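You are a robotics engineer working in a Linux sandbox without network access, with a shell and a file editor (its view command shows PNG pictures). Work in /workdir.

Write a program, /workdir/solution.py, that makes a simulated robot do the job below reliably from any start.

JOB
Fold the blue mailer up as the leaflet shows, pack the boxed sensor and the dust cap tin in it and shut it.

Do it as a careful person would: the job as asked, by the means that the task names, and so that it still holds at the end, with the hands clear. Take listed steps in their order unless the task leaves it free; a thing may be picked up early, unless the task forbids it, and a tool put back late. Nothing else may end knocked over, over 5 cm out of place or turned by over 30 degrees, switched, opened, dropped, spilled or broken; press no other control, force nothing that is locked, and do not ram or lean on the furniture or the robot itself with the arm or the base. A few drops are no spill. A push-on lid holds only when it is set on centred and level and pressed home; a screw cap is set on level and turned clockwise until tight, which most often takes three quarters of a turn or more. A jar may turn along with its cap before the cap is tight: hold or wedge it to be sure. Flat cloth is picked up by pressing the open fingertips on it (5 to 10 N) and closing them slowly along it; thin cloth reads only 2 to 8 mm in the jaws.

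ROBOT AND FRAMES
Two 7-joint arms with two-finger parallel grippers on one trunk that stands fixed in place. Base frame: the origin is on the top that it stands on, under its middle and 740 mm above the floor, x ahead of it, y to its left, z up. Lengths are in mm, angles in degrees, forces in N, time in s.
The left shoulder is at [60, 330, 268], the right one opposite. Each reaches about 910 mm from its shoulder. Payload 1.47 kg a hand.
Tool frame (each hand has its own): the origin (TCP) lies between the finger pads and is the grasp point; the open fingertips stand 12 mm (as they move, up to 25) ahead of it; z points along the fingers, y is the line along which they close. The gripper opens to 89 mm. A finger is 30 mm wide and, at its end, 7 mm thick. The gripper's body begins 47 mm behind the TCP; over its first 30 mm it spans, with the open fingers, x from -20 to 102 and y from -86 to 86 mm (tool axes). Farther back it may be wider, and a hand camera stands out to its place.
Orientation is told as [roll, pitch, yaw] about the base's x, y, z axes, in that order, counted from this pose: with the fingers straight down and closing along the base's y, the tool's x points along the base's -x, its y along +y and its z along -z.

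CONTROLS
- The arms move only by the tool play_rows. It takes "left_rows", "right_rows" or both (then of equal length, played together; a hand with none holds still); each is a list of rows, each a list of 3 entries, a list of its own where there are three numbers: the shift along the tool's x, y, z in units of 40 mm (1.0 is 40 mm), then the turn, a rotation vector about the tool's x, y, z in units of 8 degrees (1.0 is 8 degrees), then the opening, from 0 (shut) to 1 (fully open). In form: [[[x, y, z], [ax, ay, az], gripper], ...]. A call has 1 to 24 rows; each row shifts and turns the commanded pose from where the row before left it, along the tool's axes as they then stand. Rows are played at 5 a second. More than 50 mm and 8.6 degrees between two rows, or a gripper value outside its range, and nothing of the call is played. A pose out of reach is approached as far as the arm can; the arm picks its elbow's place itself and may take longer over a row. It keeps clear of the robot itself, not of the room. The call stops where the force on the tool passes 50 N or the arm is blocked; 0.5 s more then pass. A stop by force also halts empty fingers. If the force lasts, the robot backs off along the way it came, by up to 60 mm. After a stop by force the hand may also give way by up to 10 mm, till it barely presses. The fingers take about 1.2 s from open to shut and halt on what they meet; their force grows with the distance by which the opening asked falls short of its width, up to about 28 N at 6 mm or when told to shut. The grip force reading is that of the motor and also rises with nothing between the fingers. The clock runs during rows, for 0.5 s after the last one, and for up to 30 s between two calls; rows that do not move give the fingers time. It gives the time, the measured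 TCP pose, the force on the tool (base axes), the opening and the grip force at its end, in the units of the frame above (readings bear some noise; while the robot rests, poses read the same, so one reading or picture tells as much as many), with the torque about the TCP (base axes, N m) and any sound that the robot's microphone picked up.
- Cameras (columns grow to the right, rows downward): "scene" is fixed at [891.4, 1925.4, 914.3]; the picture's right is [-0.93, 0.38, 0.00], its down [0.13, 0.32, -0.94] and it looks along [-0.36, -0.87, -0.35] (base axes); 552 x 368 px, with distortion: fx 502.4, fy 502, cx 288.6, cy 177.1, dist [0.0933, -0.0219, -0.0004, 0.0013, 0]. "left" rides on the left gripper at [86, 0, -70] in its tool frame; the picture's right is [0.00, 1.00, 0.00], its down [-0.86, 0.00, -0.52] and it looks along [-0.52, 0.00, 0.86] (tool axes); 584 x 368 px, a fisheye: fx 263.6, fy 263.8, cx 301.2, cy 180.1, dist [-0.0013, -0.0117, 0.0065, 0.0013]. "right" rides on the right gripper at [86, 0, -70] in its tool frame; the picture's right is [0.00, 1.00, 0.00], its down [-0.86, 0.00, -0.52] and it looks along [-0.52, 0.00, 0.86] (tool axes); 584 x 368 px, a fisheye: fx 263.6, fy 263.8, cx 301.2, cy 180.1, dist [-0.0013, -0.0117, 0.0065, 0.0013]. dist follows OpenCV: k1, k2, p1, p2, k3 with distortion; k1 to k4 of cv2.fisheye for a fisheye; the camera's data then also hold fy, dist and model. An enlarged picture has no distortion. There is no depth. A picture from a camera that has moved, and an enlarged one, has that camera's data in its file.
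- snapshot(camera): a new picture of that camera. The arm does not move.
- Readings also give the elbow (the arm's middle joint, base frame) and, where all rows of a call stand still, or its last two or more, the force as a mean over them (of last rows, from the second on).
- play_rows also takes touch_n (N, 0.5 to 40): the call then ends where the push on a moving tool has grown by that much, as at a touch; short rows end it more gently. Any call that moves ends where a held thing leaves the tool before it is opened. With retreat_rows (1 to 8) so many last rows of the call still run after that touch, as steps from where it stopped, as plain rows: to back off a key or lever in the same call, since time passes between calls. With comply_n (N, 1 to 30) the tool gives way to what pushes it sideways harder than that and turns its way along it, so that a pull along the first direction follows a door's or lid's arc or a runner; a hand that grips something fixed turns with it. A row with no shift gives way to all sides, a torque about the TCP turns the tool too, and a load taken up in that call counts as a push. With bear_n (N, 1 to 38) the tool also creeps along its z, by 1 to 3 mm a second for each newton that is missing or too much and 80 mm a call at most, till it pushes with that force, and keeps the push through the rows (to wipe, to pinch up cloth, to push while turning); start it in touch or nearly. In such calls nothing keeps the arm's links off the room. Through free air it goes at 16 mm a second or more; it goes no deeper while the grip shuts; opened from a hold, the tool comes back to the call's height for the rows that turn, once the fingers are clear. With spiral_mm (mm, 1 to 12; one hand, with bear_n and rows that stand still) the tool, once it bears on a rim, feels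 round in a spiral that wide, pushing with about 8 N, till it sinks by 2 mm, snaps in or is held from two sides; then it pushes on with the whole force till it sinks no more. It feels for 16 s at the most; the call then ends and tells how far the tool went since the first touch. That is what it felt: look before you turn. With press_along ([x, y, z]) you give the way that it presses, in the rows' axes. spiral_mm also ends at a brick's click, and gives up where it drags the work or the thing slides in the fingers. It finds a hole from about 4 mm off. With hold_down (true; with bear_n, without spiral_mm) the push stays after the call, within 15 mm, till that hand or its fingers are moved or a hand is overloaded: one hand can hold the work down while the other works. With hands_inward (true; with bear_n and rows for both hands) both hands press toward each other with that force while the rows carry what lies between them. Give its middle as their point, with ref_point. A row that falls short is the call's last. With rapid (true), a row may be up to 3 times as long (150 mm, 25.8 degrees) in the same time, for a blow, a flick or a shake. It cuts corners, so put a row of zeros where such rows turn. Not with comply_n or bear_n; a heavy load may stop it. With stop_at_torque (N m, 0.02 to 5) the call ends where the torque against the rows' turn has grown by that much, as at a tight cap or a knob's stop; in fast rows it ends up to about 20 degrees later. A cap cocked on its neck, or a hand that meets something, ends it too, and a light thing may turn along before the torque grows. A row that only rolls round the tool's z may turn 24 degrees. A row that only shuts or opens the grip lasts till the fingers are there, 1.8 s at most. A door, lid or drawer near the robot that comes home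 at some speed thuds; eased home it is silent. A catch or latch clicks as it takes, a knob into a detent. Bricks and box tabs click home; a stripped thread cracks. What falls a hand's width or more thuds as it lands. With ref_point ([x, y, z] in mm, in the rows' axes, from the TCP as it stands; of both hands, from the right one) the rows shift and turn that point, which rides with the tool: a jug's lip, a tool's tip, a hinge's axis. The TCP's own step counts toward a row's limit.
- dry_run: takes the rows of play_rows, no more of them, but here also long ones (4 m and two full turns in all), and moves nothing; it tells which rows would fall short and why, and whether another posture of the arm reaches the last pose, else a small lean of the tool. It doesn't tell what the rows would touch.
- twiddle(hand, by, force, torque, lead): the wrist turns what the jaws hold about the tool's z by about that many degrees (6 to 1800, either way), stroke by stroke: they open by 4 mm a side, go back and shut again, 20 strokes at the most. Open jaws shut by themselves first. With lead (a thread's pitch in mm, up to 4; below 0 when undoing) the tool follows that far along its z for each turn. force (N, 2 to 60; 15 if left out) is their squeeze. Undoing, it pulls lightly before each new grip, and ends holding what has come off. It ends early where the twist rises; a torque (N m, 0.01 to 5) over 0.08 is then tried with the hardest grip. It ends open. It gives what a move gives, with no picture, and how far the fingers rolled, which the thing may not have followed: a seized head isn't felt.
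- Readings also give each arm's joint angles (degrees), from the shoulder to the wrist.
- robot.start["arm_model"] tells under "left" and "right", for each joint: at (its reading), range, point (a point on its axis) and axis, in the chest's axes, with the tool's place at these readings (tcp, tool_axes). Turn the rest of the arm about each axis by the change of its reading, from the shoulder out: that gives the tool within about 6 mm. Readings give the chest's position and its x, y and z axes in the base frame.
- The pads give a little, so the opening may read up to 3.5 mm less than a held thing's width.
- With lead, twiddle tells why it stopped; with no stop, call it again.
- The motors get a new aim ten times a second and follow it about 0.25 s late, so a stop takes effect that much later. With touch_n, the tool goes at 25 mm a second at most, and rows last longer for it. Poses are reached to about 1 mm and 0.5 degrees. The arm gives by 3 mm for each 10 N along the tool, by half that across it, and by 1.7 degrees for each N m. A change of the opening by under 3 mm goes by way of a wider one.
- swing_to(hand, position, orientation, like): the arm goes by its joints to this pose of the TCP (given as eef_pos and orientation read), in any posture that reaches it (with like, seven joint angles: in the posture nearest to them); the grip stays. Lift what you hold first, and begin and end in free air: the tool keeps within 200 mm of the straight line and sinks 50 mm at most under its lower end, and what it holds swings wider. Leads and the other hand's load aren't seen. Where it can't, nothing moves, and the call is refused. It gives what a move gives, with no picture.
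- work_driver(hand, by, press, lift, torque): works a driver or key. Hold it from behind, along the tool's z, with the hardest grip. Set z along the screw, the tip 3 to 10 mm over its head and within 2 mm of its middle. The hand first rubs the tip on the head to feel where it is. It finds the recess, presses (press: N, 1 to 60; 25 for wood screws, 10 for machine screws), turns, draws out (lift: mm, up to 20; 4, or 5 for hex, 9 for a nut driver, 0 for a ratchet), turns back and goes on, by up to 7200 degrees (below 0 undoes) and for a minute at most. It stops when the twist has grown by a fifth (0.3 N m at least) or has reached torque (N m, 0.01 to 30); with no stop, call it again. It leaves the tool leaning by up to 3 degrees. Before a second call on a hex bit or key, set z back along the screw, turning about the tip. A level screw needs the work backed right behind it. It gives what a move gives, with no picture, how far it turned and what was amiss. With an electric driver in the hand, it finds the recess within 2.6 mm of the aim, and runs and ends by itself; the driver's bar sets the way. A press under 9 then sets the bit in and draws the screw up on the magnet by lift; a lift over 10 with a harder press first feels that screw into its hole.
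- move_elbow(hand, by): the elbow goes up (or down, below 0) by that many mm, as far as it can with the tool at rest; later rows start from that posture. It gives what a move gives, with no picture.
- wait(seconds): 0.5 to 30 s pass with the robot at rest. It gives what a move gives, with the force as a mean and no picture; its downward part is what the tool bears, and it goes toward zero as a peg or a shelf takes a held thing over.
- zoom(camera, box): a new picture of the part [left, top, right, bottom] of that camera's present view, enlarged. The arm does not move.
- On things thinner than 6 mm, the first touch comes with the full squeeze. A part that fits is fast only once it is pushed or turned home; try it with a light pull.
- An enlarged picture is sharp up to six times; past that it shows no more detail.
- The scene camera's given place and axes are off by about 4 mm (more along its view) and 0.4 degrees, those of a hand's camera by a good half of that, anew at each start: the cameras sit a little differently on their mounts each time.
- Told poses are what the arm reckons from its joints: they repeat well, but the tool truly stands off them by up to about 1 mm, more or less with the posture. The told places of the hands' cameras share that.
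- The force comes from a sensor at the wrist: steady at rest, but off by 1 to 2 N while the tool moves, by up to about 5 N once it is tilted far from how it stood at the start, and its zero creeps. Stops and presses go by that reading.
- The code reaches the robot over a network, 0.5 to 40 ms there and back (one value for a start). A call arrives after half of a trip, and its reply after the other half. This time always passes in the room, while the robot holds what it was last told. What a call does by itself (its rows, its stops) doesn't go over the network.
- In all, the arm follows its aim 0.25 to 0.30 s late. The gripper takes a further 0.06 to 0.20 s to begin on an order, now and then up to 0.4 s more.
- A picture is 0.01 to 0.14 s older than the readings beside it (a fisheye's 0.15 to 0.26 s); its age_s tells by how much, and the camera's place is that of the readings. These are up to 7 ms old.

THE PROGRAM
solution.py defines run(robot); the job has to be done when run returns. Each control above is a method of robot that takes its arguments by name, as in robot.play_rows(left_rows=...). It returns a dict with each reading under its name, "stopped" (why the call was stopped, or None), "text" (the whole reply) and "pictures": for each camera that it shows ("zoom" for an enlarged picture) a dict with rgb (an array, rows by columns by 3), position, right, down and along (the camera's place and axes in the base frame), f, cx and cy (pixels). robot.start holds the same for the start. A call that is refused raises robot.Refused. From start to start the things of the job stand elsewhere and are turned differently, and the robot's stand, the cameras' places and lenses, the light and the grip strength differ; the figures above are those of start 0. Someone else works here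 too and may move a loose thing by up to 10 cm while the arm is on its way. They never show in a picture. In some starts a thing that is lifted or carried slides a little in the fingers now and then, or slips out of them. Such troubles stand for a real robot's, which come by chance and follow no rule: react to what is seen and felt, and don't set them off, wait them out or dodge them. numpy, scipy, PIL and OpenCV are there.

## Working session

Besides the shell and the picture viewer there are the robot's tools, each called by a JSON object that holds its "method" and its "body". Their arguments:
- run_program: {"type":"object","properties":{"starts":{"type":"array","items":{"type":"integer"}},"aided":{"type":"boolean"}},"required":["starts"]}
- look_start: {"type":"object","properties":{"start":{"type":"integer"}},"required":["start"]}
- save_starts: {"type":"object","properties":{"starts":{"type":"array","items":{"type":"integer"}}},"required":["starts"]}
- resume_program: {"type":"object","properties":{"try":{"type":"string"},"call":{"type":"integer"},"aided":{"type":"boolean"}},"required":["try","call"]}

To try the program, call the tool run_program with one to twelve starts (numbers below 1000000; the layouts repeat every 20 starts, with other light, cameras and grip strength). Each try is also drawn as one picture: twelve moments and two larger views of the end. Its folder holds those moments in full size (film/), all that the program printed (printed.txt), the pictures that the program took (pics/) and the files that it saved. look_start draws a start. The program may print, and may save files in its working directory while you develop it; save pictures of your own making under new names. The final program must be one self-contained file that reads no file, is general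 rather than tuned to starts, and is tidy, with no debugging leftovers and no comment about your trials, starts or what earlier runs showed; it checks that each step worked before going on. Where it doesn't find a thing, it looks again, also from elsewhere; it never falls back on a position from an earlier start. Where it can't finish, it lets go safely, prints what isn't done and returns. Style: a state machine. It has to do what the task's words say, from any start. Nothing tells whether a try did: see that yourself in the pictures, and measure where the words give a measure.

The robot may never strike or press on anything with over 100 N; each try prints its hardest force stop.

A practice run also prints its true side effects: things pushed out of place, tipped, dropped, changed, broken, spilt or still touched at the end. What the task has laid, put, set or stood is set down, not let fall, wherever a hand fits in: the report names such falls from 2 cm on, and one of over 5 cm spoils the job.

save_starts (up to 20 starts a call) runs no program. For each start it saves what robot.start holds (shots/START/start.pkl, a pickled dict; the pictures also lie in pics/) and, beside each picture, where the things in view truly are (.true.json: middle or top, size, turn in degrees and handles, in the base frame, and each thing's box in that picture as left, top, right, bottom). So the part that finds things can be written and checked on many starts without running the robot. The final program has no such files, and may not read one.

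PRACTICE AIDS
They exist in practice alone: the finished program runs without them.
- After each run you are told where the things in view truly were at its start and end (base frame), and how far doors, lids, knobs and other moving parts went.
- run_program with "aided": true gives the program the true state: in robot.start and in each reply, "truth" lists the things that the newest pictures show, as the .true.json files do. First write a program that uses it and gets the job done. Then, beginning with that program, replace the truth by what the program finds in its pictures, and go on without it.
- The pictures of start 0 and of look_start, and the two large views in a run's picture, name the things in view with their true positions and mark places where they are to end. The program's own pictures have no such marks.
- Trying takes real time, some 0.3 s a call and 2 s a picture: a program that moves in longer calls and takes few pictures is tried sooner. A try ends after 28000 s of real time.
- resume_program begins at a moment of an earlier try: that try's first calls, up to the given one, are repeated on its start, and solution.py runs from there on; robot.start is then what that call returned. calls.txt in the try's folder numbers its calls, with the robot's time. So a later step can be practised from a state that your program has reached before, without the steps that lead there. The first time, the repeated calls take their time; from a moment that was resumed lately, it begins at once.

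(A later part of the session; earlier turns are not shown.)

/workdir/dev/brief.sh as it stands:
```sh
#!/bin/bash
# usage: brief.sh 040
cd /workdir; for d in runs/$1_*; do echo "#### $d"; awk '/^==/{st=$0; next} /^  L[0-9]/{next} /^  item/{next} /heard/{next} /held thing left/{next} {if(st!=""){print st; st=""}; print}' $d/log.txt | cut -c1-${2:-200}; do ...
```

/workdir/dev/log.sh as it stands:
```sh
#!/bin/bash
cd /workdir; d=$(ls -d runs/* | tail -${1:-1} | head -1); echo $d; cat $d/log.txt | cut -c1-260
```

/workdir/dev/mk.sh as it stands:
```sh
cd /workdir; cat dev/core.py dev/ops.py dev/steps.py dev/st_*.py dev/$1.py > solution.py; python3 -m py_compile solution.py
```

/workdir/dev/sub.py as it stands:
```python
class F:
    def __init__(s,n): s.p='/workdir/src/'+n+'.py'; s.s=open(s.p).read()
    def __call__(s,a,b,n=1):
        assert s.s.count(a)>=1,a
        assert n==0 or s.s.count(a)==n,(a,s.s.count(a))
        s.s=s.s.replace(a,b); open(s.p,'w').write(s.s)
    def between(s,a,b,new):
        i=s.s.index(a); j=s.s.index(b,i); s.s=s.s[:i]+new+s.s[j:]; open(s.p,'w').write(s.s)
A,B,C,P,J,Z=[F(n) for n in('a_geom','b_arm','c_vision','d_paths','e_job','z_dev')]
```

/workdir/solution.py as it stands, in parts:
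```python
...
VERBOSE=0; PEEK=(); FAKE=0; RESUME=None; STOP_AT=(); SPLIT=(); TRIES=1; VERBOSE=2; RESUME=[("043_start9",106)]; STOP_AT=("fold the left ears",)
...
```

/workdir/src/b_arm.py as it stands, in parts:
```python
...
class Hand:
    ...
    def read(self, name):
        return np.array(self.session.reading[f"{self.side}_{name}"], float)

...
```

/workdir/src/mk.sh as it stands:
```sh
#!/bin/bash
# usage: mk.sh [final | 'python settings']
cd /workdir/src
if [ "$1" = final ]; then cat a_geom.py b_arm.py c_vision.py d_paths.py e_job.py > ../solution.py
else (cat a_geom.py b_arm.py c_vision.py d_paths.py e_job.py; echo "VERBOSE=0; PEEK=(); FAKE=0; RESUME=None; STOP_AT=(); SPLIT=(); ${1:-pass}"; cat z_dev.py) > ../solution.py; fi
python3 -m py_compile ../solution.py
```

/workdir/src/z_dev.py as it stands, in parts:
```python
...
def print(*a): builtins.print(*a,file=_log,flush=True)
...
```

{"method": "run_program", "body": {"starts": [2,4,5,14,15,17,9], "aided": true}}

```text
start 2: the program ran to its end; ended at 115 s after 89 calls; force stops 0; side effects: none; picture: runs/043_start2/film.png
truly, at the start (base frame, mm): blue mailer middle [223.0, 203.0, 2.0], turned 41.0 degrees; boxed sensor middle [146.0, -41.0, 10.0], turned 140.0 degrees; blue mailer inside top [221.0, 206.0, 3.0], turned 41.0 degrees; dust cap tin middle [209.0, -164.0, 9.0], turned -14.0 degrees; blue mailer right inner wall middle [364.0, 326.0, 2.0], turned to 0.0 degrees (shut 90.0, open 0.0); blue mailer right wall top middle [339.0, 304.0, 2.0], turned to 0.0 degrees (shut 90.0, open 0.0); blue mailer right back ear middle [251.0, 337.0, 2.0], turned to 0.0 degrees (shut 90.0, open 0.0); blue mailer right outer wall middle [313.0, 282.0, 2.0], turned to -0.0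 degrees (shut 90.0, open 0.0); blue mailer right lid wing middle [189.0, 394.0, 2.0], turned to 0.0 degrees (shut 90.0, open 0.0); blue mailer right front ear middle [360.0, 213.0, 2.0], turned to -0.0 degrees (shut 90.0, open 0.0); blue mailer front wall middle [279.0, 140.0, 2.0], turned to 0.0 degrees (shut 90.0, open 0.0); blue mailer back wall middle [168.0, 267.0, 2.0], turned to -0.0 degrees (shut 90.0, open 0.0); blue mailer lid middle [114.0, 329.0, 2.0], turned to -0.0 degrees (shut 90.0, open 0.0); blue mailer left front ear middle [196.0, 70.0, 2.0], turned to -0.0 degrees (shut 90.0, open 0.0); blue mailer tuck flap middle [62.0, 388.0, 2.0], turned to -0.0 degrees (shut 90.0, open 0.0)
truly, at the end (base frame, mm): blue mailer middle [217.0, 127.0, 2.0], turned 42.0 degrees; boxed sensor middle [295.0, -280.0, 10.0], turned -180.0 degrees; blue mailer inside top [214.0, 130.0, 3.0], turned 42.0 degrees; dust cap tin middle [289.0, -372.0, 9.0], turned -12.0 degrees; blue mailer back wall middle [161.0, 190.0, 2.0], turned to -0.0 degrees (shut 90.0, open 0.0); blue mailer left back ear middle [81.0, 116.0, 2.0], turned to 0.0 degrees (shut 90.0, open 0.0); blue mailer left outer wall middle [128.0, 48.0, 2.0], turned to 0.0 degrees (shut 90.0, open 0.0); blue mailer front wall middle [272.0, 64.0, 2.0], turned to 0.1 degrees (shut 90.0, open 0.0); blue mailer lid middle [106.0, 251.0, 2.0], turned to 0.0 degrees (shut 90.0, open 0.0); blue mailer left wall top middle [102.0, 25.0, 2.0], turned to 0.0 degrees (shut 90.0, open 0.0); blue mailer right back ear middle [243.0, 260.0, 2.0], turned to 0.1 degrees (shut 90.0, open 0.0); blue mailer left lid wing middle [32.0, 185.0, 2.0], turned to 0.0 degrees (shut 90.0, open 0.0); blue mailer left front ear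 middle [191.0, -7.0, 2.0], turned to 0.0 degrees (shut 90.0, open 0.0); blue mailer right outer wall middle [306.0, 206.0, 2.0], turned to -0.0 degrees (shut 90.0, open 0.0); blue mailer left inner wall middle [78.0, 3.0, 2.0], turned to 0.0 degrees (shut 90.0, open 0.0); blue mailer right lid wing middle [180.0, 317.0, 2.0], turned to 0.1 degrees (shut 90.0, open 0.0)
truly, parts that move: blue mailer right inner wall turns from 90 (shut) to 0 (open) degrees: 0 at the start, 0 to 0.1 on the way, 0.1 at the end; blue mailer right wall top turns from 90 (shut) to 0 (open) degrees: 0 at the start, 0 to 0.2 on the way, 0.1 at the end; blue mailer right back ear turns from 90 (shut) to 0 (open) degrees: 0 at the start, 0 to 0.1 on the way, 0.1 at the end; blue mailer right outer wall turns from 90 (shut) to 0 (open) degrees: -0 at the start, -0 to -0 on the way, -0 at the end; blue mailer right lid wing turns from 90 (shut) to 0 (open) degrees: 0 at the start, 0 to 0.1 on the way, 0.1 at the end; blue mailer right front ear turns from 90 (shut) to 0 (open) degrees: -0 at the start, -0 to 0.1 on the way, 0.1 at the end; blue mailer front wall turns from 90 (shut) to 0 (open) degrees: 0 at the start, 0 to 0.1 on the way, 0.1 at the end; blue mailer back wall turns from 90 (shut) to 0 (open) degrees: -0 at the start, -0 to -0 on the way, -0 at the end

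start 4: the program ran to its end; ended at 691 s after 428 calls; force stops 1, the hardest at 50 N; side effects: none; picture: runs/043_start4/film.png
truly, at the start (base frame, mm): blue mailer middle [285.0, 76.0, 2.0], turned 58.0 degrees; boxed sensor middle [101.0, -189.0, 10.0], turned 11.0 degrees; blue mailer inside top [281.0, 78.0, 3.0], turned 58.0 degrees; dust cap tin middle [199.0, -334.0, 9.0], turned -92.0 degrees; blue mailer front wall middle [356.0, 32.0, 2.0], turned to 0.0 degrees (shut 90.0, open 0.0); blue mailer right front ear middle [412.0, 125.0, 2.0], turned to -0.0 degrees (shut 90.0, open 0.0); blue mailer right outer wall middle [347.0, 177.0, 2.0], turned to -0.0 degrees (shut 90.0, open 0.0); blue mailer right wall top middle [365.0, 206.0, 2.0], turned to 0.0 degrees (shut 90.0, open 0.0); blue mailer left front ear middle [298.0, -60.0, 2.0], turned to -0.0 degrees (shut 90.0, open 0.0); blue mailer right inner wall middle [382.0, 234.0, 2.0], turned to 0.0 degrees (shut 90.0, open 0.0); blue mailer back wall middle [213.0, 120.0, 2.0], turned to -0.0 degrees (shut 90.0, open 0.0); blue mailer right back ear middle [271.0, 211.0, 2.0], turned to 0.0 degrees (shut 90.0, open 0.0); blue mailer left outer wall middle [222.0, -26.0, 2.0], turned to -0.0 degrees (shut 90.0, open 0.0); blue mailer left wall top middle [204.0, -54.0, 2.0], turned to 0.0 degrees (shut 90.0, open 0.0); blue mailer left inner wall middle [187.0, -83.0, 2.0], turned to 0.0 degrees (shut 90.0, open 0.0); blue mailer left back ear middle [157.0, 27.0, 2.0], turned to 0.0 degrees (shut 90.0, open 0.0)
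truly, at the end (base frame, mm): blue mailer right wall top middle [225.0, 154.0, 62.0], turned to 93.9 degrees (shut 90.0, open 0.0); blue mailer right front ear middle [251.0, 169.0, 31.0], turned to 89.5 degrees (shut 90.0, open 0.0)
truly, parts that move: blue mailer front wall turns from 90 (shut) to 0 (open) degrees: 0 at the start, 0 to 144.7 on the way, 89.1 at the end; blue mailer right front ear turns from 90 (shut) to 0 (open) degrees: -0 at the start, -18.8 to 154.3 on the way, 89.5 at the end; blue mailer right outer wall turns from 90 (shut) to 0 (open) degrees: -0 at the start, -0 to 90.4 on the way, 89.6 at the end; blue mailer right wall top turns from 90 (shut) to 0 (open) degrees: 0 at the start, -0.5 to 97.6 on the way, 93.9 at the end; blue mailer left front ear turns from 90 (shut) to 0 (open) degrees: -0 at the start, -18.8 to 157.7 on the way, 89.5 at the end; blue mailer right inner wall turns from 90 (shut) to 0 (open) degrees: 0 at the start, 0 to 109.1 on the way, 85.4 at the end; blue mailer back wall turns from 90 (shut) to 0 (open) degrees: -0 at the start, -0 to 148.1 on the way, 91.3 at the end; blue mailer right back ear turns from 90 (shut) to 0 (open) degrees: 0 at the start, -27.8 to 162 on the way, 89.5 at the end

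start 5: the program ran to its end; ended at 303 s after 197 calls; force stops 1, the hardest at 50 N; side effects: none; picture: runs/043_start5/film.png
truly, at the start (base frame, mm): blue mailer middle [261.0, 89.0, 2.0], turned 79.0 degrees; boxed sensor middle [69.0, -140.0, 10.0], turned -63.0 degrees; blue mailer inside top [258.0, 90.0, 3.0], turned 79.0 degrees; dust cap tin middle [336.0, -177.0, 9.0], turned 170.0 degrees; blue mailer right front ear middle [364.0, 179.0, 2.0], turned to -0.0 degrees (shut 90.0, open 0.0); blue mailer front wall middle [343.0, 72.0, 2.0], turned to 0.0 degrees (shut 90.0, open 0.0); blue mailer right outer wall middle [285.0, 206.0, 2.0], turned to -0.0 degrees (shut 90.0, open 0.0); blue mailer right wall top middle [292.0, 239.0, 2.0], turned to 0.0 degrees (shut 90.0, open 0.0); blue mailer left front ear middle [321.0, -34.0, 2.0], turned to -0.0 degrees (shut 90.0, open 0.0); blue mailer right inner wall middle [298.0, 271.0, 2.0], turned to 0.0 degrees (shut 90.0, open 0.0); blue mailer left inner wall middle [225.0, -94.0, 2.0], turned to 0.0 degrees (shut 90.0, open 0.0); blue mailer right back ear middle [202.0, 212.0, 2.0], turned to 0.0 degrees (shut 90.0, open 0.0); blue mailer back wall middle [179.0, 106.0, 2.0], turned to -0.0 degrees (shut 90.0, open 0.0); blue mailer left wall top middle [231.0, -61.0, 2.0], turned to 0.0 degrees (shut 90.0, open 0.0); blue mailer left outer wall middle [238.0, -28.0, 2.0], turned to -0.0 degrees (shut 90.0, open 0.0); blue mailer left back ear middle [159.0, -1.0, 2.0], turned to 0.0 degrees (shut 90.0, open 0.0)
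truly, at the end (base frame, mm): blue mailer middle [272.0, 108.0, 2.0], turned -178.0 degrees; boxed sensor middle [297.0, -277.0, 10.0], turned -90.0 degrees; blue mailer inside top [273.0, 104.0, 3.0], turned -178.0 degrees; dust cap tin middle [291.0, -371.0, 9.0], turned 170.0 degrees; blue mailer tuck flap middle [274.0, 66.0, 150.0], turned to -15.4 degrees (shut 90.0, open 0.0); blue mailer lid middle [275.0, 31.0, 80.0], turned to 87.6 degrees (shut 90.0, open 0.0); blue mailer left lid wing middle [375.0, 35.0, 80.0], turned to -1.2 degrees (shut 90.0, open 0.0); blue mailer right lid wing middle [177.0, 22.0, 83.0], turned to -15.9 degrees (shut 90.0, open 0.0); blue mailer front wall middle [270.0, 173.0, 29.0], turned to 66.9 degrees (shut 90.0, open 0.0); blue mailer left front ear middle [378.0, 179.0, 27.0], turned to -5.4 degrees (shut 90.0, open 0.0); blue mailer right front ear middle [162.0, 170.0, 27.0], turned to -5.4 degrees (shut 90.0, open 0.0); blue mailer back wall middle [275.0, 29.0, 19.0], turned to 34.1 degrees (shut 90.0, open 0.0); blue mailer left back ear middle [384.0, 34.0, 18.0], turned to 0.2 degrees (shut 90.0, open 0.0); blue mailer right back ear middle [167.0, 26.0, 18.0], turned to 1.3 degrees (shut 90.0, open 0.0); blue mailer left outer wall middle [391.0, 112.0, 2.0], turned to 0.3 degrees (shut 90.0, open 0.0); blue mailer right outer wall middle [154.0, 103.0, 2.0], turned to 0.0 degrees (shut 90.0, open 0.0)
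truly, parts that move: blue mailer right front ear turns from 90 (shut) to 0 (open) degrees: -0 at the start, -19.5 to -0 on the way, -5.4 at the end; blue mailer front wall turns from 90 (shut) to 0 (open) degrees: 0 at the start, 0 to 145 on the way, 66.9 at the end; blue mailer right outer wall turns from 90 (shut) to 0 (open) degrees: -0 at the start, -0 to 1.2 on the way, 0 at the end; blue mailer right wall top turns from 90 (shut) to 0 (open) degrees: 0 at the start, -0.6 to 0.2 on the way, -0.5 at the end; blue mailer left front ear turns from 90 (shut) to 0 (open) degrees: -0 at the start, -19.5 to -0 on the way, -5.4 at the end; blue mailer right inner wall turns from 90 (shut) to 0 (open) degrees: 0 at the start, 0 to 0.6 on the way, 0.5 at the end; blue mailer left inner wall turns from 90 (shut) to 0 (open) degrees: 0 at the start, -0.5 to 0 on the way, -0.5 at the end; blue mailer right back ear turns from 90 (shut) to 0 (open) degrees: 0 at the start, 0 to 1.4 on the way, 1.3 at the end

start 14: the program ran to its end; ended at 138 s after 104 calls; force stops 0; side effects: none; picture: runs/043_start14/film.png
truly, at the start (base frame, mm): blue mailer middle [147.0, 163.0, 2.0], turned 59.0 degrees; boxed sensor middle [189.0, -192.0, 10.0], turned 147.0 degrees; blue mailer inside top [144.0, 165.0, 3.0], turned 59.0 degrees; dust cap tin middle [99.0, 9.0, 12.0], turned 115.0 degrees; blue mailer front wall middle [219.0, 121.0, 2.0], turned to 0.0 degrees (shut 90.0, open 0.0); blue mailer right front ear middle [274.0, 214.0, 2.0], turned to -0.0 degrees (shut 90.0, open 0.0); blue mailer right inner wall middle [243.0, 323.0, 2.0], turned to 0.0 degrees (shut 90.0, open 0.0); blue mailer left front ear middle [163.0, 28.0, 2.0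], turned to -0.0 degrees (shut 90.0, open 0.0); blue mailer right wall top middle [226.0, 295.0, 2.0], turned to 0.0 degrees (shut 90.0, open 0.0); blue mailer right outer wall middle [208.0, 266.0, 2.0], turned to -0.0 degrees (shut 90.0, open 0.0); blue mailer right back ear middle [132.0, 299.0, 2.0], turned to 0.0 degrees (shut 90.0, open 0.0); blue mailer left outer wall middle [86.0, 61.0, 2.0], turned to -0.0 degrees (shut 90.0, open 0.0); blue mailer left wall top middle [69.0, 32.0, 2.0], turned to 0.0 degrees (shut 90.0, open 0.0); blue mailer left inner wall middle [52.0, 4.0, 2.0], turned to 0.0 degrees (shut 90.0, open 0.0)
truly, at the end (base frame, mm): blue mailer middle [144.0, 169.0, 2.0], turned 58.0 degrees; boxed sensor middle [297.0, -279.0, 10.0], turned 180.0 degrees; blue mailer inside top [140.0, 171.0, 3.0], turned 58.0 degrees; dust cap tin middle [287.0, -371.0, 9.0], turned 116.0 degrees; blue mailer left back ear middle [16.0, 120.0, 2.0], turned to 0.3 degrees (shut 90.0, open 0.0); blue mailer back wall middle [72.0, 213.0, 2.0], turned to 0.0 degrees (shut 90.0, open 0.0); blue mailer left outer wall middle [81.0, 68.0, 2.0], turned to 0.1 degrees (shut 90.0, open 0.0); blue mailer left lid wing middle [-51.0, 172.0, 2.0], turned to 0.0 degrees (shut 90.0, open 0.0); blue mailer lid middle [2.0, 257.0, 2.0], turned to -0.0 degrees (shut 90.0, open 0.0); blue mailer left wall top middle [63.0, 39.0, 2.0], turned to -0.0 degrees (shut 90.0, open 0.0); blue mailer left front ear middle [147.0, 38.0, 24.0], turned to 0.0 degrees (shut 90.0, open 0.0); blue mailer front wall middle [205.0, 130.0, 25.0], turned to 50.4 degrees (shut 90.0, open 0.0); blue mailer left inner wall middle [45.0, 11.0, 2.0], turned to -0.0 degrees (shut 90.0, open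 0.0); blue mailer right back ear middle [131.0, 304.0, 2.0], turned to 0.0 degrees (shut 90.0, open 0.0); blue mailer tuck flap middle [-65.0, 298.0, 2.0], turned to 0.0 degrees (shut 90.0, open 0.0); blue mailer right outer wall middle [206.0, 270.0, 2.0], turned to 0.3 degrees (shut 90.0, open 0.0)
truly, parts that move: blue mailer front wall turns from 90 (shut) to 0 (open) degrees: 0 at the start, 0 to 101.8 on the way, 50.4 at the end; blue mailer right front ear turns from 90 (shut) to 0 (open) degrees: -0 at the start, -0 to -0 on the way, -0 at the end; blue mailer right inner wall turns from 90 (shut) to 0 (open) degrees: 0 at the start, 0 to 0 on the way, -0 at the end; blue mailer left front ear turns from 90 (shut) to 0 (open) degrees: -0 at the start, -0 to -0 on the way, 0 at the end; blue mailer right wall top turns from 90 (shut) to 0 (open) degrees: 0 at the start, 0 to 0 on the way, -0 at the end; blue mailer right outer wall turns from 90 (shut) to 0 (open) degrees: -0 at the start, -0 to 0.3 on the way, 0.3 at the end; blue mailer right back ear turns from 90 (shut) to 0 (open) degrees: 0 at the start, 0 to 0 on the way, 0 at the end; blue mailer left outer wall turns from 90 (shut) to 0 (open) degrees: -0 at the start, -0 to 0.3 on the way, 0.1 at the end

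start 15: the program ran to its end; ended at 712 s after 447 calls; force stops 1, the hardest at 50 N; side effects: none; picture: runs/043_start15/film.png
truly, at the start (base frame, mm): blue mailer middle [201.0, 207.0, 2.0], turned 108.0 degrees; boxed sensor middle [303.0, -236.0, 10.0], turned -118.0 degrees; blue mailer inside top [197.0, 206.0, 3.0], turned 108.0 degrees; dust cap tin middle [36.0, -161.0, 9.0], turned 71.0 degrees; blue mailer left inner wall middle [258.0, 30.0, 2.0], turned to 0.0 degrees (shut 90.0, open 0.0); blue mailer left wall top middle [248.0, 62.0, 2.0], turned to 0.0 degrees (shut 90.0, open 0.0); blue mailer left front ear middle [313.0, 130.0, 2.0], turned to -0.0 degrees (shut 90.0, open 0.0); blue mailer left outer wall middle [238.0, 94.0, 2.0], turned to -0.0 degrees (shut 90.0, open 0.0); blue mailer right front ear middle [246.0, 336.0, 2.0], turned to -0.0 degrees (shut 90.0, open 0.0); blue mailer front wall middle [281.0, 233.0, 2.0], turned to 0.0 degrees (shut 90.0, open 0.0); blue mailer left back ear middle [156.0, 79.0, 2.0], turned to 0.0 degrees (shut 90.0, open 0.0); blue mailer right outer wall middle [164.0, 320.0, 2.0], turned to -0.0 degrees (shut 90.0, open 0.0); blue mailer right wall top middle [154.0, 353.0, 2.0], turned to 0.0 degrees (shut 90.0, open 0.0); blue mailer right inner wall middle [143.0, 384.0, 2.0], turned to 0.0 degrees (shut 90.0, open 0.0)
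truly, at the end (base frame, mm): blue mailer right wall top middle [224.0, 153.0, 62.0], turned to 92.7 degrees (shut 90.0, open 0.0)
truly, parts that move: blue mailer left inner wall turns from 90 (shut) to 0 (open) degrees: 0 at the start, -0.1 to 108.4 on the way, 86.5 at the end; blue mailer left wall top turns from 90 (shut) to 0 (open) degrees: 0 at the start, -0.2 to 97.9 on the way, 92.8 at the end; blue mailer left front ear turns from 90 (shut) to 0 (open) degrees: -0 at the start, -18.8 to 159.5 on the way, 89.5 at the end; blue mailer left outer wall turns from 90 (shut) to 0 (open) degrees: -0 at the start, -0.4 to 90.4 on the way, 89.6 at the end; blue mailer right front ear turns from 90 (shut) to 0 (open) degrees: -0 at the start, -18.8 to 156.9 on the way, 89.5 at the end; blue mailer front wall turns from 90 (shut) to 0 (open) degrees: 0 at the start, 0 to 144.7 on the way, 89.1 at the end; blue mailer left back ear turns from 90 (shut) to 0 (open) degrees: 0 at the start, -28.3 to 150.6 on the way, 89.5 at the end; blue mailer right outer wall turns from 90 (shut) to 0 (open) degrees: -0 at the start, -0.1 to 90.4 on the way, 89.6 at the end

start 17: the program ran to its end; ended at 667 s after 400 calls; force stops 0; side effects: none; picture: runs/043_start17/film.png
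truly, at the start (base frame, mm): blue mailer middle [172.0, 144.0, 2.0], turned 102.0 degrees; boxed sensor middle [80.0, -102.0, 10.0], turned -107.0 degrees; blue mailer inside top [168.0, 143.0, 3.0], turned 102.0 degrees; dust cap tin middle [258.0, -228.0, 9.0], turned 40.0 degrees; blue mailer front wall middle [254.0, 161.0, 2.0], turned to 0.0 degrees (shut 90.0, open 0.0); blue mailer left front ear middle [275.0, 54.0, 2.0], turned to -0.0 degrees (shut 90.0, open 0.0); blue mailer right front ear middle [231.0, 267.0, 2.0], turned to -0.0 degrees (shut 90.0, open 0.0); blue mailer left inner wall middle [210.0, -38.0, 2.0], turned to 0.0 degrees (shut 90.0, open 0.0); blue mailer left wall top middle [203.0, -6.0, 2.0], turned to 0.0 degrees (shut 90.0, open 0.0); blue mailer left outer wall middle [197.0, 27.0, 2.0], turned to -0.0 degrees (shut 90.0, open 0.0); blue mailer right outer wall middle [148.0, 260.0, 2.0], turned to -0.0 degrees (shut 90.0, open 0.0); blue mailer right wall top middle [141.0, 294.0, 2.0], turned to 0.0 degrees (shut 90.0, open 0.0); blue mailer right inner wall middle [134.0, 326.0, 2.0], turned to 0.0 degrees (shut 90.0, open 0.0); blue mailer left back ear middle [114.0, 21.0, 2.0], turned to 0.0 degrees (shut 90.0, open 0.0); blue mailer back wall middle [90.0, 127.0, 2.0], turned to -0.0 degrees (shut 90.0, open 0.0); blue mailer right back ear middle [69.0, 233.0, 2.0], turned to 0.0 degrees (shut 90.0, open 0.0)
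truly, at the end (base frame, mm): blue mailer middle [266.0, 81.0, 2.0], turned 120.0 degrees; blue mailer right wall top middle [223.0, 154.0, 63.0], turned to 90.5 degrees (shut 90.0, open 0.0); blue mailer right front ear middle [250.0, 170.0, 31.0], turned to 89.5 degrees (shut 90.0, open 0.0)
truly, parts that move: blue mailer front wall turns from 90 (shut) to 0 (open) degrees: 0 at the start, 0 to 144.4 on the way, 89.1 at the end; blue mailer left front ear turns from 90 (shut) to 0 (open) degrees: -0 at the start, -17.9 to 159.6 on the way, 89.5 at the end; blue mailer right front ear turns from 90 (shut) to 0 (open) degrees: -0 at the start, -17.9 to 160.2 on the way, 89.5 at the end; blue mailer left inner wall turns from 90 (shut) to 0 (open) degrees: 0 at the start, -0.1 to 107.6 on the way, 86.6 at the end; blue mailer left wall top turns from 90 (shut) to 0 (open) degrees: 0 at the start, -0.1 to 98 on the way, 92.7 at the end; blue mailer left outer wall turns from 90 (shut) to 0 (open) degrees: -0 at the start, -2.4 to 90.4 on the way, 89.6 at the end; blue mailer right outer wall turns from 90 (shut) to 0 (open) degrees: -0 at the start, -0.7 to 90.4 on the way, 89.5 at the end; blue mailer right wall top turns from 90 (shut) to 0 (open) degrees: 0 at the start, -0.6 to 97.9 on the way, 90.5 at the end

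start 9: the program ran to its end; ended at 270 s after 192 calls; force stops 3, the hardest at 50 N; side effects: none; picture: runs/043_start9/film.png
truly, at the start (base frame, mm): blue mailer middle [229.0, 176.0, 2.0], turned 104.0 degrees; boxed sensor middle [134.0, -203.0, 10.0], turned 99.0 degrees; blue mailer inside top [225.0, 175.0, 3.0], turned 104.0 degrees; dust cap tin middle [237.0, -219.0, 9.0], turned 64.0 degrees; blue mailer front wall middle [310.0, 196.0, 2.0], turned to 0.0 degrees (shut 90.0, open 0.0); blue mailer left front ear middle [335.0, 90.0, 2.0], turned to -0.0 degrees (shut 90.0, open 0.0); blue mailer right front ear middle [284.0, 301.0, 2.0], turned to -0.0 degrees (shut 90.0, open 0.0); blue mailer left outer wall middle [257.0, 60.0, 2.0], turned to -0.0 degrees (shut 90.0, open 0.0); blue mailer left inner wall middle [272.0, -5.0, 2.0], turned to 0.0 degrees (shut 90.0, open 0.0); blue mailer left wall top middle [265.0, 27.0, 2.0], turned to 0.0 degrees (shut 90.0, open 0.0); blue mailer right outer wall middle [201.0, 292.0, 2.0], turned to -0.0 degrees (shut 90.0, open 0.0); blue mailer back wall middle [147.0, 156.0, 2.0], turned to -0.0 degrees (shut 90.0, open 0.0); blue mailer right wall top middle [193.0, 325.0, 2.0], turned to 0.0 degrees (shut 90.0, open 0.0); blue mailer left back ear middle [174.0, 51.0, 2.0], turned to 0.0 degrees (shut 90.0, open 0.0); blue mailer right back ear middle [123.0, 262.0, 2.0], turned to 0.0 degrees (shut 90.0, open 0.0); blue mailer right inner wall middle [185.0, 357.0, 2.0], turned to 0.0 degrees (shut 90.0, open 0.0)
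truly, at the end (base frame, mm): blue mailer middle [271.0, 110.0, 2.0], turned -179.0 degrees; boxed sensor middle [297.0, -278.0, 10.0], turned 90.0 degrees; blue mailer inside top [272.0, 106.0, 3.0], turned -179.0 degrees; dust cap tin middle [288.0, -372.0, 9.0], turned 63.0 degrees; blue mailer front wall middle [271.0, 166.0, 32.0], turned to 85.5 degrees (shut 90.0, open 0.0); blue mailer left front ear middle [379.0, 170.0, 30.0], turned to -7.3 degrees (shut 90.0, open 0.0); blue mailer right front ear middle [163.0, 168.0, 30.0], turned to -7.3 degrees (shut 90.0, open 0.0); blue mailer left outer wall middle [390.0, 111.0, 1.0], turned to -0.2 degrees (shut 90.0, open 0.0); blue mailer left lid wing middle [372.0, -56.0, 2.0], turned to 0.4 degrees (shut 90.0, open 0.0); blue mailer right outer wall middle [152.0, 109.0, 2.0], turned to 0.0 degrees (shut 90.0, open 0.0); blue mailer left wall top middle [424.0, 111.0, 1.0], turned to -0.1 degrees (shut 90.0, open 0.0); blue mailer back wall middle [272.0, 26.0, 2.0], turned to 0.0 degrees (shut 90.0, open 0.0); blue mailer tuck flap middle [274.0, -135.0, 2.0], turned to 0.9 degrees (shut 90.0, open 0.0); blue mailer left inner wall middle [458.0, 112.0, 1.0], turned to -0.0 degrees (shut 90.0, open 0.0); blue mailer left back ear middle [381.0, 28.0, 2.0], turned to 0.1 degrees (shut 90.0, open 0.0); blue mailer right back ear middle [164.0, 26.0, 2.0], turned to 0.1 degrees (shut 90.0, open 0.0)
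truly, parts that move: blue mailer front wall turns from 90 (shut) to 0 (open) degrees: 0 at the start, 0 to 144.8 on the way, 85.5 at the end; blue mailer left front ear turns from 90 (shut) to 0 (open) degrees: -0 at the start, -18.9 to -0 on the way, -7.3 at the end; blue mailer right front ear turns from 90 (shut) to 0 (open) degrees: -0 at the start, -18.9 to -0 on the way, -7.3 at the end; blue mailer left outer wall turns from 90 (shut) to 0 (open) degrees: -0 at the start, -0.4 to 0.9 on the way, -0.2 at the end; blue mailer left inner wall turns from 90 (shut) to 0 (open) degrees: 0 at the start, 0 to 0 on the way, -0 at the end; blue mailer left wall top turns from 90 (shut) to 0 (open) degrees: 0 at the start, -0.1 to 0 on the way, -0.1 at the end; blue mailer right outer wall turns from 90 (shut) to 0 (open) degrees: -0 at the start, -0.1 to 0.9 on the way, 0 at the end; blue mailer back wall turns from 90 (shut) to 0 (open) degrees: -0 at the start, -0.1 to 9.7 on the way, 0 at the end
```

```bash
cd /workdir; sed -i 's|/heard/{next}|/heard/{next} /held thing left/{next}|' dev/brief.sh; sh dev/brief.sh 043 170
```

```text
#### runs/043_start14
== raise the front wall call53 t77.1 real98
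    refused swing_to it found no way there; nothing moved right [ 29. 154. 147.] [105.  19.   5. 111. -41.  72.  42.]
    STOP 116.8 stopped in row 1 (right hand): the arm was blocked (hand on something  raise_front
Could not raise the front wall: the right hand was stopped: stopped in row 1 (right hand): the arm was blocked (hand on something outside); the commanded pose is now the 
== raise the front wall call88 t122.3 real182
    refused swing_to it found no way there; nothing moved right [ 68. 164. 149.] [ 104.    5.   -3.  132.  -60.   43. -157.]
    REACH 134.5 raise_front/go/travel/travel ["right hand out of reach, approached as far as the arm can: row 16 (row 16: the arm would meet the robot's body; short by 1.
    refused play_rows row 1 steps farther than a row can; nothing moved None [0] [0]
Could not raise the front wall: row 1 steps farther than a row can; nothing moved.
== raise the front wall call94 t134.5 real196
    refused swing_to it found no way there; nothing moved right [ 69. 165. 149.] [ 104.    5.   -3.  132.  -60.   43. -157.]
    REACH 137.1 raise_front/go/travel/travel ["right hand out of reach, approached as far as the arm can: row 1 (row 1: the arm would meet the robot's body; short by 7.0 
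    refused swing_to it found no way there; nothing moved right [ 69. 165. 149.] [ 104.    5.   -3.  132.  -60.   43. -157.]
    REACH 137.8 raise_front/go/travel/travel ["right hand out of reach, approached as far as the arm can: row 1 (row 1: the arm would meet the robot's body; short by 1.0 
Could not raise the front wall: the right hand did not get to its work.
Not done: raise the front wall, set the front wall, raise the back wall, fold the left ears, lock the left wall, fold the right ears, lock the right wall, pack the sensor
end t 137.8 real 202
#### runs/043_start15
== raise the back wall call106 t159.3 real247
    STOP 178.1 stopped in row 3 (left hand): the force on the tool passed its limit a raise_back
Could not raise the back wall: the right hand was stopped: stopped in row 3 (left hand): the force on the tool passed its limit at 50 N (the readings are from after the s
== shut the lid call425 t660.6 real1336
The mailer is folded, packed and shut.
end t 712.4 real 1416
#### runs/043_start17
== shut the lid call378 t614.6 real1195
The mailer is folded, packed and shut.
end t 667.0 real 1269
#### runs/043_start2
== raise the front wall call56 t83.2 real105
    refused swing_to it found no way there; nothing moved right [152. 146. 139.] [ 87.   7.   6. 131. -58.  48.  28.]
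    REACH 108.1 raise_front/go/travel/travel ['right hand out of reach, approached as far as the arm can: row 21 (row 21: the arm would meet the other arm; short by 21.0 
    REACH 108.8 raise_front/go/travel/travel ['right hand out of reach, approached as far as the arm can: row 1 (row 1: the arm would meet the other arm; short by 21.0 mm
Could not raise the front wall: the right hand did not get to its work.
== raise the front wall call76 t108.8 real150
    refused swing_to it found no way there; nothing moved right [144. 143. 149.] [ 88.   5.   6. 131. -56.  49.  28.]
    REACH 111.3 raise_front/go/travel/travel ['right hand out of reach, approached as far as the arm can: row 1 (row 1: the arm would meet the other arm; short by 8.0 mm 
    REACH 112.1 raise_front/go/travel/travel ['right hand out of reach, approached as far as the arm can: row 1 (row 1: the arm would meet the other arm; short by 26.0 mm
Could not raise the front wall: the right hand did not get to its work.
== raise the front wall call81 t112.1 real157
    refused swing_to it found no way there; nothing moved right [144. 143. 149.] [ 88.   5.   6. 131. -56.  49.  28.]
    REACH 114.1 raise_front/go/travel/travel ['right hand out of reach, approached as far as the arm can: row 1 (row 1: the arm would meet the other arm; short by 8.0 mm 
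    REACH 114.8 raise_front/go/travel/travel ['right hand out of reach, approached as far as the arm can: row 1 (row 1: the arm would meet the other arm; short by 26.0 mm
Could not raise the front wall: the right hand did not get to its work.
Not done: raise the front wall, set the front wall, raise the back wall, fold the left ears, lock the left wall, fold the right ears, lock the right wall, pack the sensor
end t 114.8 real 162
#### runs/043_start4
== raise the front wall call52 t75.4 real94
    STOP 96.5 stopped in row 6 (right hand): the force on the tool passed its limit  raise_front/lift_front_edge
Could not raise the front wall: the left hand was stopped: stopped in row 6 (right hand): the force on the tool passed its limit at 50 N (the readings are from after the 
== shut the lid call406 t639.1 real1306
The mailer is folded, packed and shut.
end t 691.3 real 1383
#### runs/043_start5
== raise the back wall call108 t163.5 real248
    STOP 180.9 stopped in row 3 (left hand): the force on the tool passed its limit a raise_back
Could not raise the back wall: the right hand was stopped: stopped in row 3 (left hand): the force on the tool passed its limit at 50 N (the readings are from after the s
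== raise the back wall call124 t186.2 real285
    r t244.1 F[ -9. -15.  40.] gap0.0 raise_back
== fold the left ears call173 t271.1 real427
Could not fold the left ears: the right hand cannot reach its work.
== fold the left ears call181 t282.8 real441
Could not fold the left ears: the right hand cannot reach its work.
== fold the left ears call194 t302.0 real468
Could not fold the left ears: the right hand cannot reach its work.
Not done: fold the left ears, lock the left wall, fold the right ears, lock the right wall, pack the sensor, pack the tin, fold the right wing, fold the tuck flap, fold t
end t 303.1 real 472
#### runs/043_start9
== raise the back wall call106 t158.7 real230
    STOP 176.5 stopped in row 3 (left hand): the force on the tool passed its limit a raise_back
Could not raise the back wall: the right hand was stopped: stopped in row 3 (left hand): the force on the tool passed its limit at 50 N (the readings are from after the s
== raise the back wall call122 t181.5 real265
    STOP 217.8 stopped in row 3 (left hand): the force on the tool passed its limit a raise_back
Could not raise the back wall: the right hand was stopped: stopped in row 3 (left hand): the force on the tool passed its limit at 50 N (the readings are from after the s
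== raise the back wall call155 t222.8 real330
    STOP 259.6 stopped in row 3 (left hand): the force on the tool passed its limit a raise_back
Could not raise the back wall: the right hand was stopped: stopped in row 3 (left hand): the force on the tool passed its limit at 50 N (the readings are from after the s
Not done: raise the back wall, fold the left ears, lock the left wall, fold the right ears, lock the right wall, pack the sensor, pack the tin, fold the right wing, fold 
end t 269.6 real 404
```

```bash
cd /workdir; sed -n '/== raise the back/,/== fold/p' runs/043_start5/log.txt | grep "^  L" | cut -c1-170; cd src; python3 - <<'E'
exec(open('/workdir/dev/sub.py').read())
Z('''    if control=='play_rows':
        h=''','''    if VERBOSE==2 and control!='snapshot': print(f"    {control} t{r['t']} L{np.round(r['left_force'])} z{r['left_eef_pos'][2]} R{np.round(r['right_force'])} z{r['right_eef_pos'][2]}",where()[-28:],[l[:150] for l in r['text'].split('\\n') if 'bear' in l or 'push' in l or 'press' in l])
    elif control=='play_rows':
        h=''')
E
./mk.sh 'TRIES=1; VERBOSE=2; RESUME=[("043_start9",106)]; STOP_AT=("fold the left ears",)'
```

```text
  L10 t180 [273. 108. 183.] err[ 0.1  2.2 -0. ] ag0.65 o154602 d2.4 f88/86 b9/8 l4/6 fe+-8/-8 fe--7/-8
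  L11 t187 [270. 110. 180.] err[-0.1  0.3 -0.2] ag0.96 o72485 d0.4 b1/-0 l-0
  L12 t198 [271. 110. 180.] err[-0.6  0.1 -0.2] ag0.94 o61932 d0.4 l0/0
  L13 t206 [274. 109. 185.] err[-0.4 -0.1 -0.2] ag0.95 o79498 d0.4 f92/90
  L14 t222 [273. 110. 184.] err[ 1.  -0.7 -0.3] ag0.66 o154104 d1.8 f91/86 b8/8 l7/6
  L15 t238 [274. 108. 182.] err[-0.6  2.3 -0.5] ag0.47 o28331 d1.5 b35/36 l7/2
  L16 t238 [274. 108. 182.] err[-0.9  2.5 -0.6] ag0.49 o28331 d1.4 
  L17 t238 [274. 108. 182.] err[-0.9  2.5 -0.6] ag0.51 o28331 d1.4 
  L18 t264 [273. 106. 182.] err[0.3 2.1 0.1] ag0.18 o56514 d3.6 b85/22 l7/123 t0/-15 fe+-8/-5 be+-8/1 w+0/-16 be--8/0
  L19 t264 [272. 110. 183.] err[ 1.2 -2.4  1.5] ag0.16 o55827 d3.8 f84 fe+-14/-5
  L20 t264 [272. 110. 183.] err[ 1.2 -2.4  1.5] ag0.16 o55810 d3.8 
```

{"method": "resume_program", "body": {"try": "043_start9", "call": 106, "aided": true}}

```text
start 9: the program ran to its end; ended at 187 s after 20 calls; force stops 1, the hardest at 50 N; side effects: none; picture: runs/044_start9/film.png
truly, at the start (base frame, mm): blue mailer middle [229.0, 176.0, 2.0], turned 104.0 degrees; boxed sensor middle [134.0, -203.0, 10.0], turned 99.0 degrees; blue mailer inside top [225.0, 175.0, 3.0], turned 104.0 degrees; dust cap tin middle [237.0, -219.0, 9.0], turned 64.0 degrees; blue mailer front wall middle [310.0, 196.0, 2.0], turned to 0.0 degrees (shut 90.0, open 0.0); blue mailer left front ear middle [335.0, 90.0, 2.0], turned to -0.0 degrees (shut 90.0, open 0.0); blue mailer right front ear middle [284.0, 301.0, 2.0], turned to -0.0 degrees (shut 90.0, open 0.0); blue mailer left outer wall middle [257.0, 60.0, 2.0], turned to -0.0 degrees (shut 90.0, open 0.0); blue mailer left inner wall middle [272.0, -5.0, 2.0], turned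 to 0.0 degrees (shut 90.0, open 0.0); blue mailer left wall top middle [265.0, 27.0, 2.0], turned to 0.0 degrees (shut 90.0, open 0.0); blue mailer right outer wall middle [201.0, 292.0, 2.0], turned to -0.0 degrees (shut 90.0, open 0.0); blue mailer back wall middle [147.0, 156.0, 2.0], turned to -0.0 degrees (shut 90.0, open 0.0); blue mailer right wall top middle [193.0, 325.0, 2.0], turned to 0.0 degrees (shut 90.0, open 0.0); blue mailer left back ear middle [174.0, 51.0, 2.0], turned to 0.0 degrees (shut 90.0, open 0.0); blue mailer right back ear middle [123.0, 262.0, 2.0], turned to 0.0 degrees (shut 90.0, open 0.0); blue mailer right inner wall middle [185.0, 357.0, 2.0], turned to 0.0 degrees (shut 90.0, open 0.0)
truly, at the end (base frame, mm): blue mailer middle [271.0, 111.0, 2.0], turned -179.0 degrees; boxed sensor middle [297.0, -278.0, 10.0], turned 90.0 degrees; blue mailer inside top [271.0, 107.0, 3.0], turned -179.0 degrees; dust cap tin middle [288.0, -372.0, 9.0], turned 63.0 degrees; blue mailer front wall middle [271.0, 167.0, 32.0], turned to 85.5 degrees (shut 90.0, open 0.0); blue mailer left front ear middle [379.0, 171.0, 31.0], turned to -7.3 degrees (shut 90.0, open 0.0); blue mailer right front ear middle [162.0, 169.0, 31.0], turned to -7.3 degrees (shut 90.0, open 0.0); blue mailer left outer wall middle [390.0, 112.0, 1.0], turned to -0.5 degrees (shut 90.0, open 0.0); blue mailer left lid wing middle [372.0, -55.0, 2.0], turned to 0.2 degrees (shut 90.0, open 0.0); blue mailer right outer wall middle [152.0, 110.0, 2.0], turned to -0.1 degrees (shut 90.0, open 0.0); blue mailer left wall top middle [424.0, 112.0, 1.0], turned to -0.0 degrees (shut 90.0, open 0.0); blue mailer back wall middle [272.0, 27.0, 2.0], turned to 0.0 degrees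 (shut 90.0, open 0.0); blue mailer tuck flap middle [274.0, -134.0, 2.0], turned to 0.4 degrees (shut 90.0, open 0.0); blue mailer left inner wall middle [457.0, 113.0, 1.0], turned to -0.0 degrees (shut 90.0, open 0.0); blue mailer left back ear middle [380.0, 29.0, 2.0], turned to 0.1 degrees (shut 90.0, open 0.0); blue mailer right back ear middle [164.0, 27.0, 2.0], turned to 0.1 degrees (shut 90.0, open 0.0)
truly, parts that move: blue mailer front wall turns from 90 (shut) to 0 (open) degrees: 0 at the start, 0 to 144.8 on the way, 85.5 at the end; blue mailer left front ear turns from 90 (shut) to 0 (open) degrees: -0 at the start, -18.9 to -0 on the way, -7.3 at the end; blue mailer right front ear turns from 90 (shut) to 0 (open) degrees: -0 at the start, -18.9 to -0 on the way, -7.3 at the end; blue mailer left outer wall turns from 90 (shut) to 0 (open) degrees: -0 at the start, -0.5 to 1.2 on the way, -0.5 at the end; blue mailer left inner wall turns from 90 (shut) to 0 (open) degrees: 0 at the start, 0 to 0 on the way, -0 at the end; blue mailer left wall top turns from 90 (shut) to 0 (open) degrees: 0 at the start, 0 to 0 on the way, -0 at the end; blue mailer right outer wall turns from 90 (shut) to 0 (open) degrees: -0 at the start, -0.1 to 0.9 on the way, -0.1 at the end; blue mailer back wall turns from 90 (shut) to 0 (open) degrees: -0 at the start, -0 to 8.5 on the way, 0 at the end
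```

```bash
cd /workdir; sh dev/log.sh 1 | cut -c1-220 | sed -n '8,26p'
```

```text
    play_rows t167.2 L[-0.  0. -0.] z145.1 R[-0. -0. -0.] z24.4 raise_back []
    play_rows t168.6 L[-1. -0.  1.] z59.6 R[ 0. -0. -1.] z24.5 raise_back/move_hold []
    play_rows t170.3 L[ 0. -0.  0.] z59.5 R[ 0. -0. -0.] z24.4 raise_back/grip []
    play_rows t172.1 L[ 0. -0.  1.] z33.4 R[ 0. -0. -0.] z24.4 raise_back []
    play_rows t174.1 L[-6.  7. 26.] z26.6 R[ 1. -0. -1.] z24.4 raise_back/press_down ['left_still pressing with: 27']
    wait t175.1 L[-6.  6. 26.] z26.6 R[ 1. -1. -1.] z24.4 ise_back/look/snap/snap/wait ['left_still pressing with: 27']
  L1 t175 [272. 108. 183.] err[ 0.7  1.6 -0. ] ag0.69 o153917 d1.8 f90/86 b8/8 l6/6 fe+-7/-7 fe--7/-7
    STOP 176.6 stopped in row 3 (left hand): the force on the tool passed its limit a raise_back
    play_rows t176.6 L[-1.  0.  2.] z28.5 R[ 1. -1.  0.] z33.4 raise_back []
Could not raise the back wall: the right hand was stopped: stopped in row 3 (left hand): the force on the tool passed its limit at 50 N (the readings are from after the stop); the commanded pose is now the measured one.
    play_rows t177.7 L[-1.  0.  3.] z28.3 R[ 0. -1. -1.] z32.5 withdraw/grip []
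    play_rows t179.1 L[0. 0. 0.] z112.2 R[ 0. -0. -0.] z32.5 withdraw []
    play_rows t180.2 L[ 0. -0. -0.] z111.9 R[ 0. -1. -0.] z32.5 withdraw/grip []
    play_rows t181.6 L[ 0. -0.  0.] z111.9 R[-0. -0. -1.] z101.6 withdraw []
    play_rows t182.7 L[ 0. -0. -0.] z111.9 R[-0. -0. -0.] z101.4 withdraw/grip []
    play_rows t184.1 L[ 0. -0.  0.] z196.8 R[ 0. -0. -1.] z101.4 withdraw []
    play_rows t185.2 L[ 0. -0. -0.] z196.7 R[-0. -0. -0.] z101.4 withdraw/grip []
    play_rows t186.6 L[-0.  0. -0.] z196.7 R[-0.  0. -0.] z170.0 withdraw []
Not done: raise the back wall, fold the left ears, lock the left wall, fold the right ears, lock the right wall, pack the sensor, pack the tin, fold the right wing, fold the tuck flap, fold the left wing, check the flaps
```

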